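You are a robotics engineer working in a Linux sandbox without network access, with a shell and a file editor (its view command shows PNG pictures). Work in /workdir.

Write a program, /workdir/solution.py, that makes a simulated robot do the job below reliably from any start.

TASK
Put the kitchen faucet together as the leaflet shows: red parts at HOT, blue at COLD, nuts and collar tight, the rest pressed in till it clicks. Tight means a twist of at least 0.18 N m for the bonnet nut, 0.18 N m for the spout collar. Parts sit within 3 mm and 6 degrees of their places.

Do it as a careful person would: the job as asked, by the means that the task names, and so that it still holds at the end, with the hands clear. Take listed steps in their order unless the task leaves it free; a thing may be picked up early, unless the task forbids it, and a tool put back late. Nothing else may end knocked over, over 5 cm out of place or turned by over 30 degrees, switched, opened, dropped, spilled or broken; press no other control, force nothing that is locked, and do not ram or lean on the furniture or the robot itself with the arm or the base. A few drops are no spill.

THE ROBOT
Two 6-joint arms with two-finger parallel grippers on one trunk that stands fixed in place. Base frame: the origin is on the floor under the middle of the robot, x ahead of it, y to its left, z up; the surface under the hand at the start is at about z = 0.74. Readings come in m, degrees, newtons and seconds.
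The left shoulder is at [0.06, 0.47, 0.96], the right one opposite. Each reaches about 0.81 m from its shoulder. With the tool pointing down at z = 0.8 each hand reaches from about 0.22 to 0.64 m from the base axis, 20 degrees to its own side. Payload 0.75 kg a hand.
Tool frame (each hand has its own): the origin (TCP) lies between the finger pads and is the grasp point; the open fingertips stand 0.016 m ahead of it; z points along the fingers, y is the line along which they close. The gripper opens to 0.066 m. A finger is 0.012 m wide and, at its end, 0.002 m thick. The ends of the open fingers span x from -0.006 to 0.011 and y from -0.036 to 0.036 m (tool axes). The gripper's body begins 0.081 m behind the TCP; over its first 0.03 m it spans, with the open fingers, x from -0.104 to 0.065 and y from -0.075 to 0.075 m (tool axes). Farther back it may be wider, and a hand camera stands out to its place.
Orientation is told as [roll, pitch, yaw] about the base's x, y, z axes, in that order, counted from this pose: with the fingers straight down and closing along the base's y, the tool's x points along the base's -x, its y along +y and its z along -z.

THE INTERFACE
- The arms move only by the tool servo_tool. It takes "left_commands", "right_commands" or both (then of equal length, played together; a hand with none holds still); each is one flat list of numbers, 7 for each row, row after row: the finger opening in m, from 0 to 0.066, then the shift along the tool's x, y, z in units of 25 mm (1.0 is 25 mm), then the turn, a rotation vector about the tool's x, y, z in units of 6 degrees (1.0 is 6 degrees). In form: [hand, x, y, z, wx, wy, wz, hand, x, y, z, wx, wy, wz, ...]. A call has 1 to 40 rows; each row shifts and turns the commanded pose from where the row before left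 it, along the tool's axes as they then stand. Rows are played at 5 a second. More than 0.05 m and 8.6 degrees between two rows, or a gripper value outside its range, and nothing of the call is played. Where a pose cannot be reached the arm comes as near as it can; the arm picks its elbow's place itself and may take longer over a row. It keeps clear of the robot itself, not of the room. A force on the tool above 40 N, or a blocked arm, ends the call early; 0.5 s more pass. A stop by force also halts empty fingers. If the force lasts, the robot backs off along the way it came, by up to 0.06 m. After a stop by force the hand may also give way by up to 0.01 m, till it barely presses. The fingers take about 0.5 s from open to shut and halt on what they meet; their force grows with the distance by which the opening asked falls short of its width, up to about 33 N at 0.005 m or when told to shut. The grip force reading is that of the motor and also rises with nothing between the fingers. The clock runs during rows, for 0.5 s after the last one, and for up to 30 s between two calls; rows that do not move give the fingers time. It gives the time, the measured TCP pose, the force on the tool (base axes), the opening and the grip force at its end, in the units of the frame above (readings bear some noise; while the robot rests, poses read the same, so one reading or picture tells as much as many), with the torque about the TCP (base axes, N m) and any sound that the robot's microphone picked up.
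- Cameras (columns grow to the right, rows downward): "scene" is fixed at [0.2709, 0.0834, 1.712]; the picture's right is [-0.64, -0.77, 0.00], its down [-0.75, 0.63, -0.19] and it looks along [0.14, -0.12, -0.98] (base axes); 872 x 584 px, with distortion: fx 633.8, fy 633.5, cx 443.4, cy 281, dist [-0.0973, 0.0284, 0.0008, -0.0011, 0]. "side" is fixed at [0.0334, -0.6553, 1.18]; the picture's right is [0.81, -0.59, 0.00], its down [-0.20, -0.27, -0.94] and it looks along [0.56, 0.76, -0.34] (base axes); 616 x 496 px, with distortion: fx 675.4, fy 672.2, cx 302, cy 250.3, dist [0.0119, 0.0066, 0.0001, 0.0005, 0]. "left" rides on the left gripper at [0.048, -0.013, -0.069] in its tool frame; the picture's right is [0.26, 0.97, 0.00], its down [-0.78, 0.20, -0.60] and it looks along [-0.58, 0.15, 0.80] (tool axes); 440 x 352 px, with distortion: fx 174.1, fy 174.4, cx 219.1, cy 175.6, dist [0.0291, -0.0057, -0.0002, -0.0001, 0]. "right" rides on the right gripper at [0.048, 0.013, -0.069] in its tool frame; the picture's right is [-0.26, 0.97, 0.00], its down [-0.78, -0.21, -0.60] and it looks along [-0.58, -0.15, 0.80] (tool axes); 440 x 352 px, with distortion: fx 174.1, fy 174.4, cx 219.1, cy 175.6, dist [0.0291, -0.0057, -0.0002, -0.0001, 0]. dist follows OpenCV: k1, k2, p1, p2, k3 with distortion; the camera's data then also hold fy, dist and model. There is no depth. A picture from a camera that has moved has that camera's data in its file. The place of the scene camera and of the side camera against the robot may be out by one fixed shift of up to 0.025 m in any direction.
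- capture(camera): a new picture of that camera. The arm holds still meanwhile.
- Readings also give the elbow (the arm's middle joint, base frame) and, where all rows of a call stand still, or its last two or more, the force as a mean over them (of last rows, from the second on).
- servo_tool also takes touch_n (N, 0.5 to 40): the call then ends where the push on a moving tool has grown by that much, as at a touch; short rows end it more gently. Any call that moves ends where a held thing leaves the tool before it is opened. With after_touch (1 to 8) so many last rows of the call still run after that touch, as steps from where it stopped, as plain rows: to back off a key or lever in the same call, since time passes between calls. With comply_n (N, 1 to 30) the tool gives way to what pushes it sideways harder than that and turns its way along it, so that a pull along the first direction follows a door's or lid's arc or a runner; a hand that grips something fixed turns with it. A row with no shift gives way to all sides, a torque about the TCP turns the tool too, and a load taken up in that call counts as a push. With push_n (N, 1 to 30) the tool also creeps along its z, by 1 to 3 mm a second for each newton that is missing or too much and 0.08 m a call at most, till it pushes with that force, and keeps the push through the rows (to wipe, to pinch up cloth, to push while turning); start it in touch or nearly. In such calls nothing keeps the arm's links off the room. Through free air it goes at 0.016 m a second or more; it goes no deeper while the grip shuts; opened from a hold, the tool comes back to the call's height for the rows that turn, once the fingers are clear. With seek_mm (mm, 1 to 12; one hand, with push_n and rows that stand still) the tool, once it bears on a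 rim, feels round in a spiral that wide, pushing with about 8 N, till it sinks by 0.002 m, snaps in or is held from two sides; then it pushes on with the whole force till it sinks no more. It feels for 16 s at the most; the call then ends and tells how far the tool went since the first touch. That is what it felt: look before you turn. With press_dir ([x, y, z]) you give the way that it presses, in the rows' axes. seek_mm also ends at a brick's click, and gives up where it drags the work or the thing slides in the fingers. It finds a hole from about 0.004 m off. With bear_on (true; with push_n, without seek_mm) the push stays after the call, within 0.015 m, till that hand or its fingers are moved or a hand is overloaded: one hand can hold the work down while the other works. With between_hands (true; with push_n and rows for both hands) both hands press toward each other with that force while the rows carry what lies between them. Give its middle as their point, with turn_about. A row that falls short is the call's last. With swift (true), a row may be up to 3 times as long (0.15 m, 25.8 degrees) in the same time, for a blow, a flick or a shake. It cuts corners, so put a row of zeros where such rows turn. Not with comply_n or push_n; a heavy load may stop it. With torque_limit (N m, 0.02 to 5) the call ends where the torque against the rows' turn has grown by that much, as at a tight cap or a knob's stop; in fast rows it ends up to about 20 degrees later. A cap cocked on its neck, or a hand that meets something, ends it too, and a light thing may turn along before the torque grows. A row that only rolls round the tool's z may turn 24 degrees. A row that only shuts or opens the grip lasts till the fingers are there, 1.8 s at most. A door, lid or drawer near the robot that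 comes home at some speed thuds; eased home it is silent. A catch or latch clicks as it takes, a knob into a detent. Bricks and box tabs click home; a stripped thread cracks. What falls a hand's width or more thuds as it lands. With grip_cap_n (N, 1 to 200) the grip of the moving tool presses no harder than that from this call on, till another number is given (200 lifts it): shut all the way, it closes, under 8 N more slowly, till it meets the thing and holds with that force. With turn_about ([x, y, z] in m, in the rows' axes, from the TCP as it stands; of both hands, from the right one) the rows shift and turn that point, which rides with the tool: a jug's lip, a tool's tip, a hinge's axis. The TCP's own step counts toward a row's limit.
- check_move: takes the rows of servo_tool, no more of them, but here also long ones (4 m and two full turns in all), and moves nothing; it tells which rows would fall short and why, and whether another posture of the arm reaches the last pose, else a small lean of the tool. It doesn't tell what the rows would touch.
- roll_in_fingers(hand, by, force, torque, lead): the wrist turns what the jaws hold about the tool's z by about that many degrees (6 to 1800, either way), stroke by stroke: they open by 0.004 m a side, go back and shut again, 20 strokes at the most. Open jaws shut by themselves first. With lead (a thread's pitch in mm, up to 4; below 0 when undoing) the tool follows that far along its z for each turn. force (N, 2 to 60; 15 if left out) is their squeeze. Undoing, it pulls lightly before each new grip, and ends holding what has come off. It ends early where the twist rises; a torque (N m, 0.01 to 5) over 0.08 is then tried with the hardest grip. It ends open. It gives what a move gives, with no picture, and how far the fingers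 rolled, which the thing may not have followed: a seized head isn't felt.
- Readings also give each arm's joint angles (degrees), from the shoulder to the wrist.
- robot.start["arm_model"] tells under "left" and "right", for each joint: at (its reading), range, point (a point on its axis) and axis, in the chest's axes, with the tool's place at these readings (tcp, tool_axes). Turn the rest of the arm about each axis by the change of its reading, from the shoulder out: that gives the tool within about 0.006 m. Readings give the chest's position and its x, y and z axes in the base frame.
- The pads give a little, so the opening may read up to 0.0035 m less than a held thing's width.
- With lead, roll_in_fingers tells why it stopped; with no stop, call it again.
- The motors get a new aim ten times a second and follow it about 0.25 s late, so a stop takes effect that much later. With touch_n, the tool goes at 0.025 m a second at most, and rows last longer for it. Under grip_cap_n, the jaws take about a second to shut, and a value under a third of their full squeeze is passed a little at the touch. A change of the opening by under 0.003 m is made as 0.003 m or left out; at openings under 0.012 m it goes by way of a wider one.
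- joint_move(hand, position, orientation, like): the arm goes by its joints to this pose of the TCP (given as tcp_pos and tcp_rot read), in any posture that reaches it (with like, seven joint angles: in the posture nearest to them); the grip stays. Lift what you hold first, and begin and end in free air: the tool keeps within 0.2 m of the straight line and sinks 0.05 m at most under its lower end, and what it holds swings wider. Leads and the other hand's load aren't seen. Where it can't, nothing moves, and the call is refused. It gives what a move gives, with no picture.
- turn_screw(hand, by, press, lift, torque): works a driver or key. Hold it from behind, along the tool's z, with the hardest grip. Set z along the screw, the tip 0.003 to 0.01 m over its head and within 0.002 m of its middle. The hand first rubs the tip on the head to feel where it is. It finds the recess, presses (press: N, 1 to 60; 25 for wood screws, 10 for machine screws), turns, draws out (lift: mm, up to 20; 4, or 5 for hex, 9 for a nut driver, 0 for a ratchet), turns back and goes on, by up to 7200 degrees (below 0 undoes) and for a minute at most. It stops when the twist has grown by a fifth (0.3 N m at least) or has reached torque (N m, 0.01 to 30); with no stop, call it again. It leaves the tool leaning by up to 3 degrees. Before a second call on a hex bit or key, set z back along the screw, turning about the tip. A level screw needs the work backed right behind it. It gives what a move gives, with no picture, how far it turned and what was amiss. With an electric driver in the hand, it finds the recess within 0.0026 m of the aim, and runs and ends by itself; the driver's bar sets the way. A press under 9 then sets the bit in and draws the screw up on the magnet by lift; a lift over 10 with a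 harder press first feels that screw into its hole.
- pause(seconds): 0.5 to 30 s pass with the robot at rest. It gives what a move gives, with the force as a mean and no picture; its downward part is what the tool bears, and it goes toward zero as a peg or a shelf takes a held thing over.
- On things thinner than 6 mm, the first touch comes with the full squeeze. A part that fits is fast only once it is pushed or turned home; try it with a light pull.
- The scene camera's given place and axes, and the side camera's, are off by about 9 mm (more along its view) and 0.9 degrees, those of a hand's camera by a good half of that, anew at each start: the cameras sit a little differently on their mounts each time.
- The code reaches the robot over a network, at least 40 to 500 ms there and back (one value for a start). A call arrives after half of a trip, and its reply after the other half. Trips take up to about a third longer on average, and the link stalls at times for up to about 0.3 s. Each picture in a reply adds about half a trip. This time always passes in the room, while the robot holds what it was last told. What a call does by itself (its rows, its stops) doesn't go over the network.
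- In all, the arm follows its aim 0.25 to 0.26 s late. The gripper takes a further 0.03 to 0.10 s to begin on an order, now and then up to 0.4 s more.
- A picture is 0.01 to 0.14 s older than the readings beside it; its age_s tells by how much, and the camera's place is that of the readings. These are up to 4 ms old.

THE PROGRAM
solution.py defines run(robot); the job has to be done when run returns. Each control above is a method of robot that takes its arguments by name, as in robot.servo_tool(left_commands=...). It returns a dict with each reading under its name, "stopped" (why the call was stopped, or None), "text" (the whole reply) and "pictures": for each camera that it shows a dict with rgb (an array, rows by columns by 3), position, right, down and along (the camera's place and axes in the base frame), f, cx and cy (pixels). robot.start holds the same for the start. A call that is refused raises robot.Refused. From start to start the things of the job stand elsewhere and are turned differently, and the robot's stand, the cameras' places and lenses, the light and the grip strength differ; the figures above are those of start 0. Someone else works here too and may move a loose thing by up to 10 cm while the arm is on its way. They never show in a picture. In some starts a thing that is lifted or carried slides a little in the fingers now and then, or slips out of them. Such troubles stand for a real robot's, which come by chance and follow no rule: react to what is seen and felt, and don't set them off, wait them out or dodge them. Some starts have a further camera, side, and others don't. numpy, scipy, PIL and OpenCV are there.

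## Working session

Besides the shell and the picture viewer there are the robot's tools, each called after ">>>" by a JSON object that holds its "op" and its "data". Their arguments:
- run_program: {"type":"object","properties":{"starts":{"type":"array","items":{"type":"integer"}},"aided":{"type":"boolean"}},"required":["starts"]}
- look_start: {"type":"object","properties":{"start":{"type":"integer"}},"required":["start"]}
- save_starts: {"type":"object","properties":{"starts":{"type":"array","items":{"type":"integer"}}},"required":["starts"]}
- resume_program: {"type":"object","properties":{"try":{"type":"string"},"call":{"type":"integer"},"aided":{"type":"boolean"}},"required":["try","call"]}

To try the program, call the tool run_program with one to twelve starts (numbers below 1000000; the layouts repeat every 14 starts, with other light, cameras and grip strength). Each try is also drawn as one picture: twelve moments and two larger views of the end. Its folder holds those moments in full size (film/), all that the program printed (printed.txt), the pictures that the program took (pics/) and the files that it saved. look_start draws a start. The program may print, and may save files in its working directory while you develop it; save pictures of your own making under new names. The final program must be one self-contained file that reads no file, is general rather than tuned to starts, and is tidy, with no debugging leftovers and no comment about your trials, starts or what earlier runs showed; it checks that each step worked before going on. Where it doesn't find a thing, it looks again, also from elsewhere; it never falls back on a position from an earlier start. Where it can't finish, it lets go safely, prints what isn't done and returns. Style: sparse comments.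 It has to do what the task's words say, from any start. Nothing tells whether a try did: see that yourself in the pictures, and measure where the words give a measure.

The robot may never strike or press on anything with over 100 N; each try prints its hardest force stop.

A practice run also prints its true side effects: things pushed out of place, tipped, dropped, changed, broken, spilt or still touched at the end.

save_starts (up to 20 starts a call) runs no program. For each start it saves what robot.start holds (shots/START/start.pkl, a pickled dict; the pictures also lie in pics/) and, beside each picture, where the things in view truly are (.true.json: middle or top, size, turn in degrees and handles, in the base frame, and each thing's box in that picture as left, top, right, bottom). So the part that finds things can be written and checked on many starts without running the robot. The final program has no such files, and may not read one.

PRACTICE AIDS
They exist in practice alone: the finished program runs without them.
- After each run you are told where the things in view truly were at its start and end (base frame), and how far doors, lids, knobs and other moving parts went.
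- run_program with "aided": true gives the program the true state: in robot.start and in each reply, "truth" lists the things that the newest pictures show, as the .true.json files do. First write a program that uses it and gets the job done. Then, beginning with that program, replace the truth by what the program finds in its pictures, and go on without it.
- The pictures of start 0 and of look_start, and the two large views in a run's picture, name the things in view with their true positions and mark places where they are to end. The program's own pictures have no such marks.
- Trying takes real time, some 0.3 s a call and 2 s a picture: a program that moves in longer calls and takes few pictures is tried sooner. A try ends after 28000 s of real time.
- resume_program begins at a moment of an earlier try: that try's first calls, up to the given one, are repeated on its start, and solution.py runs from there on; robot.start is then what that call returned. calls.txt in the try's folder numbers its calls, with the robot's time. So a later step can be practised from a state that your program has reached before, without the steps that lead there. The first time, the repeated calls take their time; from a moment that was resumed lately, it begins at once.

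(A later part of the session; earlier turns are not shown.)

View /workdir/v/a.png

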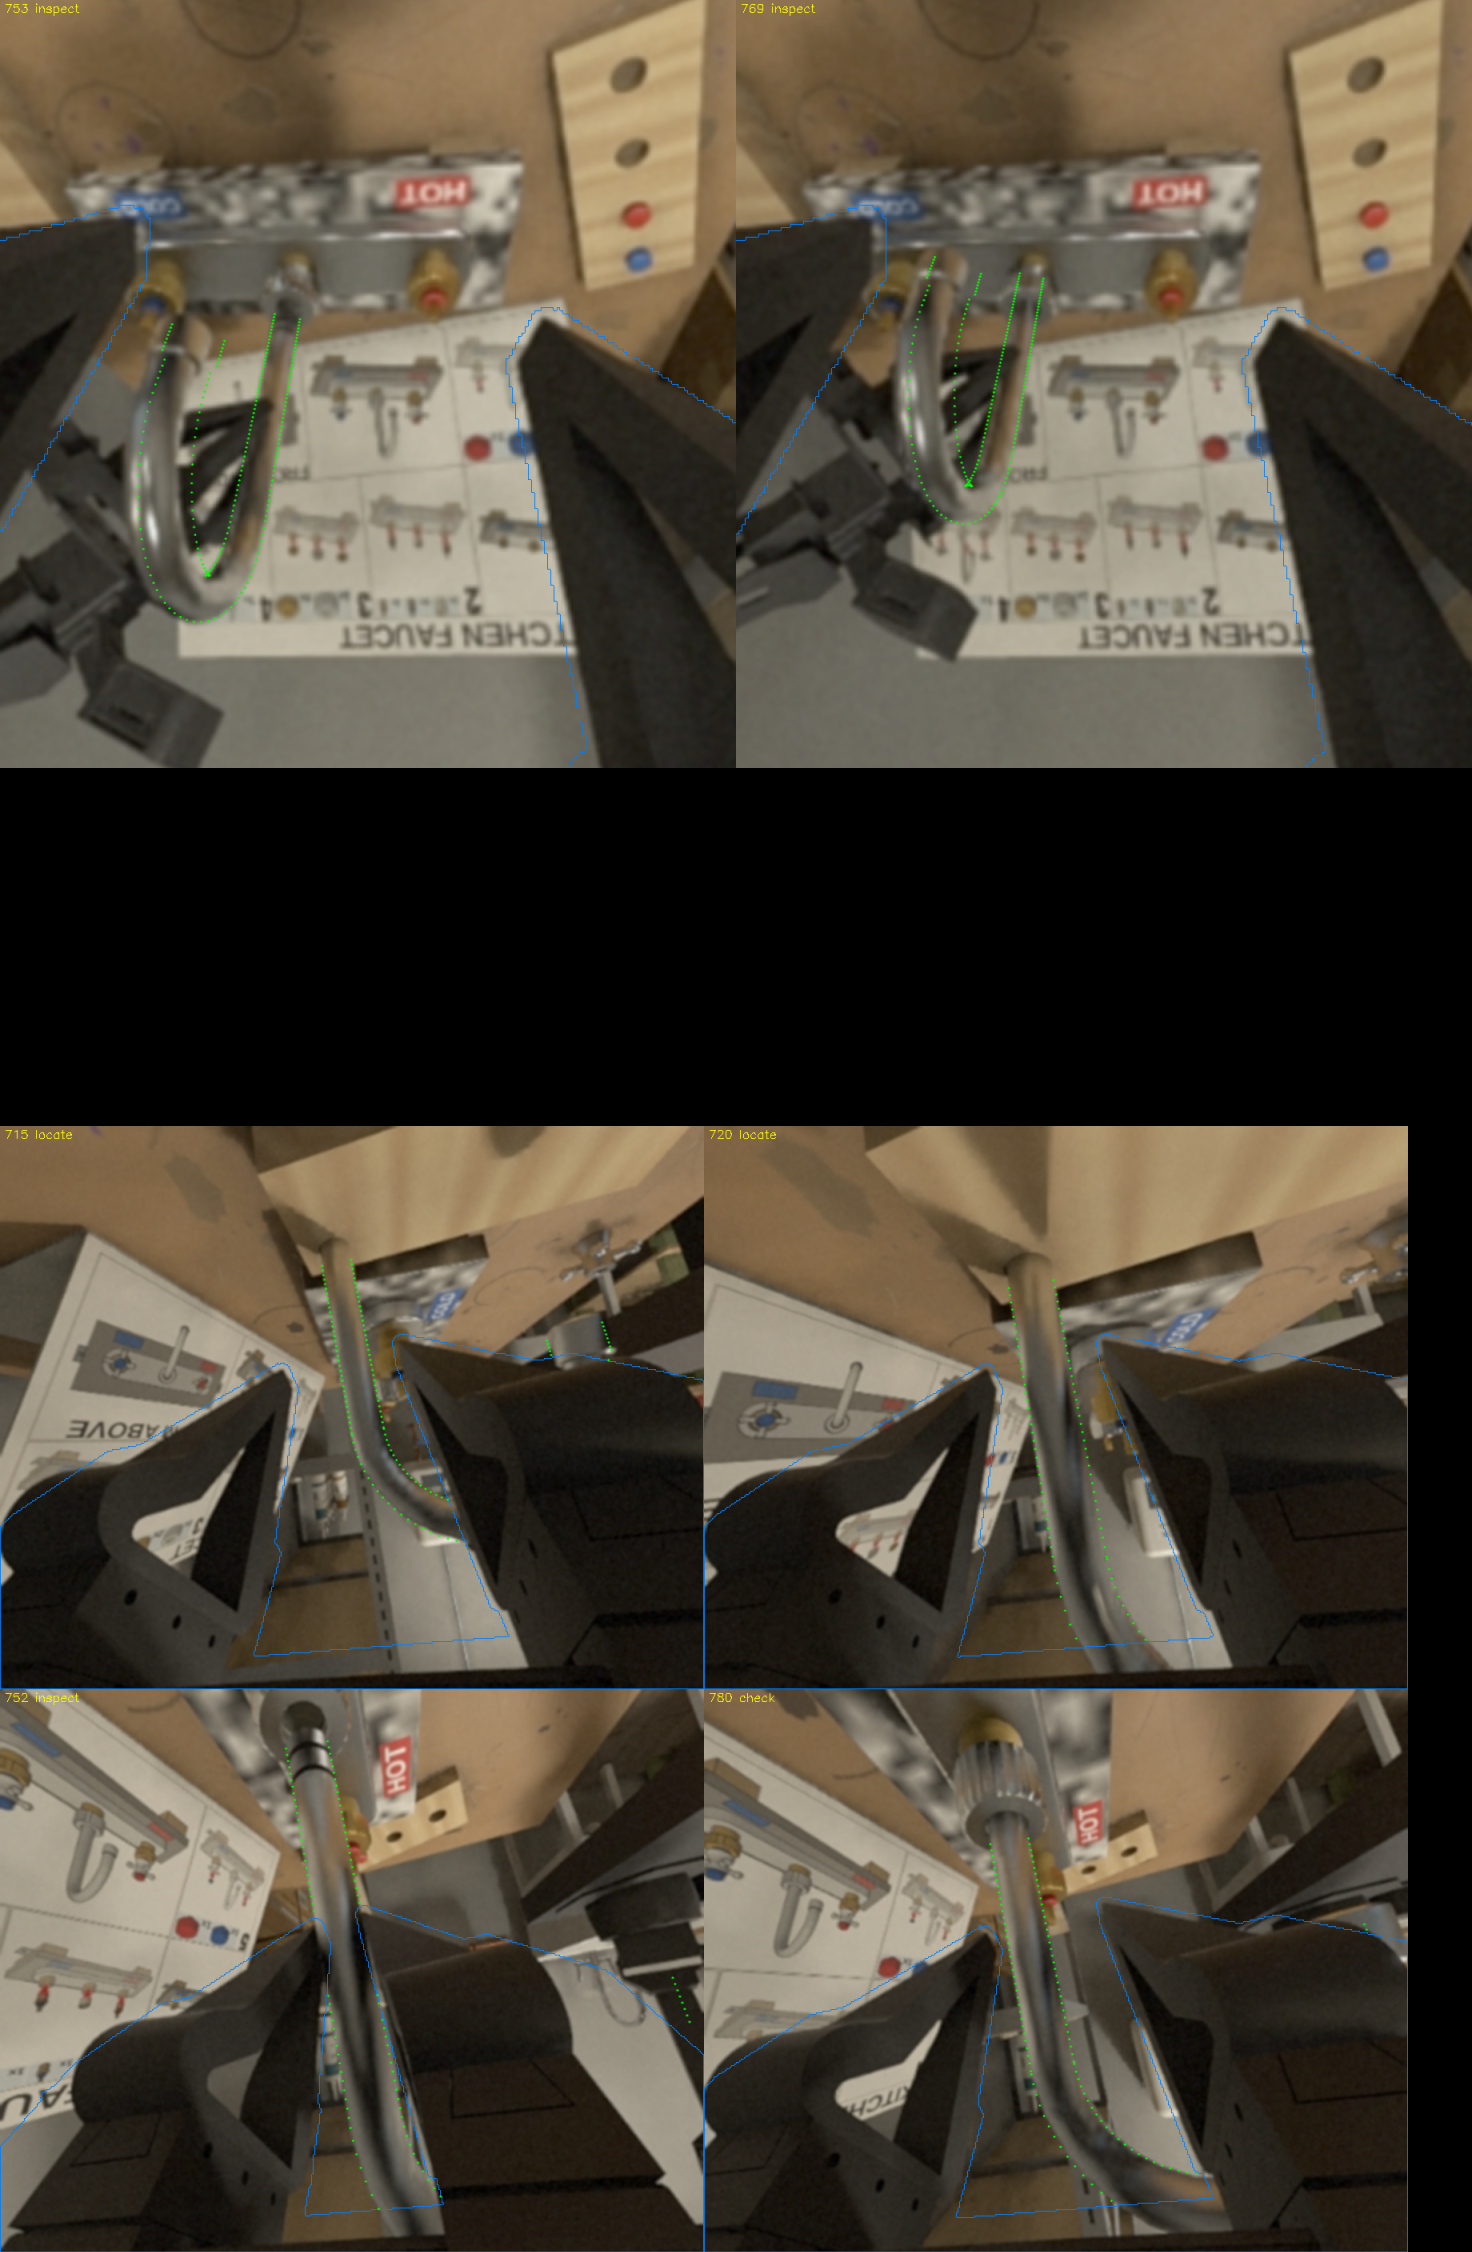

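```bash
cd /workdir && wc -l src/*.py && cat src/a_geom.py src/b_vision.py
```

```text
   72 src/a_geom.py
  227 src/b_vision.py
  238 src/c_models.py
  298 src/d_arm.py
  125 src/e_room.py
  427 src/f_job.py
 1387 total
import copy
import itertools

import cv2
import numpy as np
from numpy.linalg import inv, norm, solve
from scipy.spatial.transform import Rotation

MM, DEG = 1e-3, np.pi / 180
UP = np.array([0., 0., 1.])
DOWNWARD = np.diag([-1., 1., -1.])


# ---------------------------------------------------------------- geometry

def expm(v):
    return cv2.Rodrigues(np.asarray(v, float))[0]


def logm(R):
    return Rotation.from_matrix(R).as_rotvec()


def pose(p=(0, 0, 0), R=np.eye(3)):
    T = np.eye(4)
    T[:3, :3], T[:3, 3] = R, p
    return T


def twist(v):
    return pose(v[:3], expm(v[3:]))


def untwist(T):
    return np.r_[T[:3, 3], logm(T[:3, :3])]


def upright(p, yaw=0.):
    return pose(p, expm(UP * yaw))


def apply(T, P):
    return np.asarray(P) @ T[:3, :3].T + T[:3, 3]


def adjoint(T):
    """Carries a small twist from T's own frame to the outer one."""
    R = T[:3, :3]
    return np.block([[R, np.cross(T[:3, 3], R.T).T], [np.zeros((3, 3)), R]])


def nearest_rotation(columns):
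    u, _, v = np.linalg.svd(np.array(columns, float).T)
    return u @ v


def spread(mm, deg):
    """Covariance of a pose from its standard deviations."""
    return np.diag(np.r_[np.ones(3) * mm * MM, np.ones(3) * deg * DEG] ** 2)


def wrap(a, period=2 * np.pi):
    return (a + period / 2) % period - period / 2


def heading(a):
    return np.array([np.cos(a), np.sin(a), 0.])


def hand_pose(p, azimuth, lean=0.):
    """Tool pose with the fingers down, leaning toward the azimuth."""
    return pose(p, expm(UP * azimuth) @ expm([0, -lean, 0]) @ DOWNWARD)


# ---------------------------------------------------------------- edge fitting

ANY, RED, BLUE, BRASS, GREY, DARK, WHITE = range(7)
HUES = np.array([[0, 0, 0], [1, -.7, -.3], [-.8, 0, .8], [.45, .45, -.9], [-.8, 0, .8],
                 [-.33, -.33, -.33], [.33, .33, .33]])


class Picture:
    def __init__(self, data):
        self.rgb = cv2.GaussianBlur(data["rgb"].astype(np.float32), (0, 0), .6)
        self.f = np.array([data["f"], data.get("fy", data["f"])])
        self.centre = np.array([data["cx"], data["cy"]])
        self.dist = np.array(data.get("dist", np.zeros(5)))
        self.T = pose(data["position"], nearest_rotation([data[k] for k in ("right", "down", "along")]))
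        self.free = np.ones(self.rgb.shape[:2], np.uint8)

    def slopes(self, blur):
        """Gradients of the tint and of the brightness, along the columns and the rows."""
        known = self.__dict__.setdefault("known", {})
        if blur not in known:
            image = cv2.GaussianBlur(self.rgb, (0, 0), blur)
            light = image.mean(2, keepdims=True) + 10
            known[blur] = [cv2.Sobel(np.dstack([image / light, np.log(light)]), cv2.CV_32F, *d) / 8 for d in ((1, 0), (0, 1))]
        return known[blur]

    def pixels(self, X):
        n = np.clip(X[..., :2] / np.maximum(X[..., 2:], 1e-4), -1.9, 1.9)
        x, y, k = n[..., 0], n[..., 1], self.dist
        r = x * x + y * y
        g = 1 + r * (k[0] + r * k[1])
        return np.stack([x * g + 2 * k[2] * x * y + k[3] * (r + 2 * x * x),
                         y * g + 2 * k[3] * x * y + k[2] * (r + 2 * y * y)], -1) * self.f + self.centre

    def shows(self, X, u):
        h, w = self.free.shape
        i, j = np.round(u[..., 1]).astype(int), np.round(u[..., 0]).astype(int)
        inside = (X[..., 2] > .008) & (i > 1) & (j > 1) & (i < h - 2) & (j < w - 2)
        return inside & (self.free[np.clip(i, 0, h - 1), np.clip(j, 0, w - 1)] > 0)

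    def sample(self, u, image=None):
        u = u.astype(np.float32)
        return cv2.remap(self.rgb if image is None else image, u[..., 0], u[..., 1],
                         cv2.INTER_LINEAR, borderMode=cv2.BORDER_REPLICATE)

    def cover(self, X, margin=3):
        """Marks the hull of points in the camera's frame as hidden."""
        hull = cv2.convexHull(np.round(self.pixels(X)).astype(np.int32))
        cv2.fillConvexPoly(self.free, hull, 0)
        cv2.polylines(self.free, [hull], True, 0, 2 * margin)

    def project(self, T, edges):
        """Pixels, outward normals and visibility of edge points."""
        P, tangent, outward, _ = edges
        X = apply(T, P)
        u = self.pixels(X)
        t, o = (self.pixels(apply(T, P + 1e-4 * d)) - u for d in (tangent, outward))
        n = np.c_[t[:, 1], -t[:, 0]] / (norm(t, axis=1)[:, None] + 1e-12)
        return u, n * np.where((n * o).sum(1) < 0, -1, 1)[:, None], self.shows(X, u)

    def probe(self, u, n, kind, reach):
        """Offset along each normal to the likeliest edge, and its weight."""
        s = np.arange(-reach - 1, reach + 1.01, .5)
        side = np.c_[-n[:, 1], n[:, 0]]
        line = sum(self.sample(u[:, None] + n[:, None] * s[:, None] + a * side[:, None]) for a in (-1, 0, 1)) / 3
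        light = line.mean(2)
        step = (line[:, :-2] - line[:, 2:]) / (light.mean(1)[:, None, None] + 15)
        tint = line / (light[..., None] + 10)
        along = lambda g: np.maximum(np.einsum("nsc,nc->ns", g, HUES[kind]), 0)
        e = np.where(np.isin(kind, (RED, BLUE, DARK, WHITE))[:, None], along(step), norm(step, axis=2) / 1.7)
        if reach > 2.5:
            e = np.where(((kind > ANY) & (kind < DARK))[:, None], along(tint[:, :-2] - tint[:, 2:]), e)
        peak = (e[:, 1:-1] >= e[:, :-2]) & (e[:, 1:-1] > e[:, 2:])
        score = peak * np.sqrt(e[:, 1:-1]) * np.exp(-(s[2:-2] / reach) ** 2)
        i, j = np.arange(len(u)), score.argmax(1) + 1
        a, b, c = e[i, j - 1], e[i, j], e[i, j + 1]
        offset = s[j + 1] + .5 * np.clip(.5 * (a - c) / np.minimum(a - 2 * b + c, -1e-9), -.5, .5)
        return offset, (score.max(1) > 0) * b ** 2 / (b ** 2 + .05 ** 2)


class Fit:
    """Fits a model's edges to views, given as pairs of a picture and its camera's pose.

    T is the model's pose and cov how far it may be off, in its own frame."""

    def __init__(self, views, model, T, cov, reaches=(4, 3, 2, 1.5, 1.5)):
        x, prior = np.zeros(6), inv(cov)
        self.T, self.info, self.quality, self.support = T, np.zeros((6, 6)), 0., 0.
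        for reach in reaches:
            found = [self.match(pic, inv(camera) @ T, x, model, reach) for pic, camera in views]
            found = [f for f in found if f]
            if not found:
                return
            misses = lambda x: np.concatenate([f[0](x) for f in found])
            weight = np.concatenate([f[1] for f in found])
            r, sigma, step = misses(x), max(.3, reach / 4), np.zeros(6)
            J = np.stack([(misses(x + e * 1e-5) - r) / 1e-5 for e in np.eye(6)], 1)
            for power in (1, 1, 2, 2):
                w = weight / (1 + ((r + J @ step) / sigma) ** 2) ** power / (2 * sigma) ** 2
                H = J.T @ (J * w[:, None])
                step = -solve(H + prior, J.T @ (w * r) + prior @ x)
            x = x + step
        hits = weight * (abs(misses(x)) < .8)
        self.T, self.info, self.quality, self.support = T @ twist(x), H, hits.mean(), hits.sum()
        self.cov, self.surprise = inv(H + prior), np.sqrt(x @ prior @ x)

    @staticmethod
    def match(pic, T, x, model, reach):
        edges = model(inv(T @ twist(x))[:3, 3])
        u, n, ok = pic.project(T @ twist(x), edges)
        if ok.sum() < 8:
            return None
        P, u, n = edges[0][ok], u[ok], n[ok]
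        offset, weight = pic.probe(u, n, edges[3][ok], reach)
        target = u + n * offset[:, None]
        return lambda x: ((pic.pixels(apply(T @ twist(x), P)) - target) * n).sum(1), weight


def survey(pic, T, model, moves, blur, most):
    """Edge evidence for a model at T in the camera's frame after each of the moves."""
    edges = model(inv(T)[:3, 3])
    edges = [e[::len(e) // most + 1] for e in edges]
    n, kind = pic.project(T, edges)[1], edges[3]
    tinted = (kind > ANY) & (kind < DARK)
    mix = np.c_[HUES[kind] * tinted[:, None], np.where(kind == DARK, -.5, .5) * ~tinted]
    scores = []
    for chunk in np.array_split(T @ moves, len(moves) // 2000 + 1):
        X = (edges[0] @ chunk[:, :3, :3].transpose(0, 2, 1) + chunk[:, None, :3, 3]).astype(np.float32)
        u = pic.pixels(X)
        gx, gy = (np.einsum("mnc,nc->mn", pic.sample(u, slope), mix) for slope in pic.slopes(blur))
        across, along = -gx * n[:, 0] - gy * n[:, 1], abs(gx * n[:, 1] - gy * n[:, 0])
        across, along = np.where(kind == ANY, abs(across) / 2, across), np.where(kind == ANY, along / 2, along / 4)
        gain = np.sqrt(np.clip(across, 0, .1)) - np.sqrt(np.minimum(along, .1)) - .01
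        scores.append((gain * pic.shows(X, u)).mean(1))
    return np.concatenate(scores)


def peaks(poses, scores, count, apart):
    """The best of the poses, each some way off the others."""
    scores = scores.copy()
    for _ in range(min(count, len(scores))):
        best = poses[scores.argmax()]
        yield best
        scores[(abs(poses - best)[:, :3] / [20 * apart, 20 * apart, 20 * apart, apart]).max((1, 2)) < 1] = -np.inf


def search(views, model, T, cov, moves, tries=3, blur=1., reaches=(3, 2, 1.5, 1.5)):
    """The best fit among the most promising of the moves."""
    scores = sum(survey(pic, inv(camera) @ T, model, moves, blur, 400) for pic, camera in views)
    fits = [Fit(views, model, T @ move, cov, reaches) for move in peaks(moves, scores, tries, 3 * MM)]
    return max(fits, key=lambda f: f.support * f.quality)


def scan(pics, model, low, high, z, yaws, count):
    """Likely poses of an upright model in a rectangle, by all the pictures that show it."""
    poses, scores, tile = [], [], .064
    shifts = lattice(*[np.arange(-.03, .031, .004)] * 2, [0], [0])
    for x, y in itertools.product(*(np.arange(a + tile / 2, b + tile / 2, tile) for a, b in zip(low, high))):
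        near = []
        for pic in pics:
            X = apply(inv(pic.T), shifts[::51, :3, 3] + [x, y, z])
            if (pic.shows(X, pic.pixels(X)) & (norm(X, axis=1) < .5)).any():
                near.append(pic)
        for yaw in yaws if near else []:
            T, moves = upright([x, y, z], yaw), upright([0, 0, 0], -yaw) @ shifts @ upright([0, 0, 0], yaw)
            poses.append(T @ moves)
            scores.append(sum(survey(pic, inv(pic.T) @ T, model, moves, 1.5, 48) for pic in near) / np.sqrt(len(near) + 1))
    return list(peaks(np.concatenate(poses), np.concatenate(scores), count, .02)) if poses else []


def lattice(*ranges):
    """All moves by x, y, z and yaw from four lists."""
    x, y, z, a = (g.ravel() for g in np.meshgrid(*ranges))
    moves = np.tile(np.eye(4), (len(x), 1, 1))
    moves[:, :3, 3] = np.c_[x, y, z]
    moves[:, :2, :2] = np.c_[np.cos(a), -np.sin(a), np.sin(a), np.cos(a)].reshape(-1, 2, 2)
    return moves


def span(half, step):
    n = int(round(half / step))
    return np.arange(-n, n + 1) * step


# A model maps the eye's place to its visible edges: points, tangents, outward directions, kinds.

def segment(a, b, outward, kind, step=2 * MM):
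    a, b = np.array(a, float), np.array(b, float)
    n = max(1, int(norm(b - a) / step + .437))
    P = a + (b - a) * (np.arange(n)[:, None] + .5) / n
    return P, np.tile((b - a) / norm(b - a), (n, 1)), np.tile(outward, (n, 1)), np.full(n, kind)


def ring(centre, r, kind, n=32):
    a = np.arange(n) * 2 * np.pi / n
    out = np.c_[np.cos(a), np.sin(a), 0 * a]
    return centre + r * out, np.cross(UP, out), out, np.full(n, kind)


def flanks(centre, r, z0, z1, eye, kind):
    d = eye[:2] - centre[:2]
    if norm(d) < 1.1 * r:
        return []
    outs = [heading(np.arctan2(d[1], d[0]) + s * np.arccos(r / norm(d))) for s in (1, -1)]
    return [segment(centre + r * o + z0 * UP, centre + r * o + z1 * UP, o, kind) for o in outs]


def joined(pieces):
    return [np.concatenate(x) for x in zip(*pieces)]


def placed(T, edges):
    return apply(T, edges[0]), edges[1] @ T[:3, :3].T, edges[2] @ T[:3, :3].T, edges[3]


def behind_cylinder(P, eye, centre, r, z0, z1):
    d, q = eye - P + 1e-9, P - centre
    a, b, c = (d[:, :2] ** 2).sum(1), (q * d)[:, :2].sum(1), (q[:, :2] ** 2).sum(1) - r * r
    root = np.sqrt(np.maximum(b * b - a * c, 0))
    ends = np.sort((np.array([z0, z1]) - q[:, 2:]) / d[:, 2:])
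    return np.minimum(np.minimum((root - b) / a, ends[:, 1]), 1) > np.maximum(np.maximum(-(root + b) / a, ends[:, 0]), 0)


def behind_box(P, eye, low, high):
    a, b = ((np.array(c) - P) / (eye - P + 1e-9) for c in (low, high))
    return np.minimum(np.maximum(a, b).min(1), 1) > np.maximum(np.minimum(a, b).max(1), 0)
```

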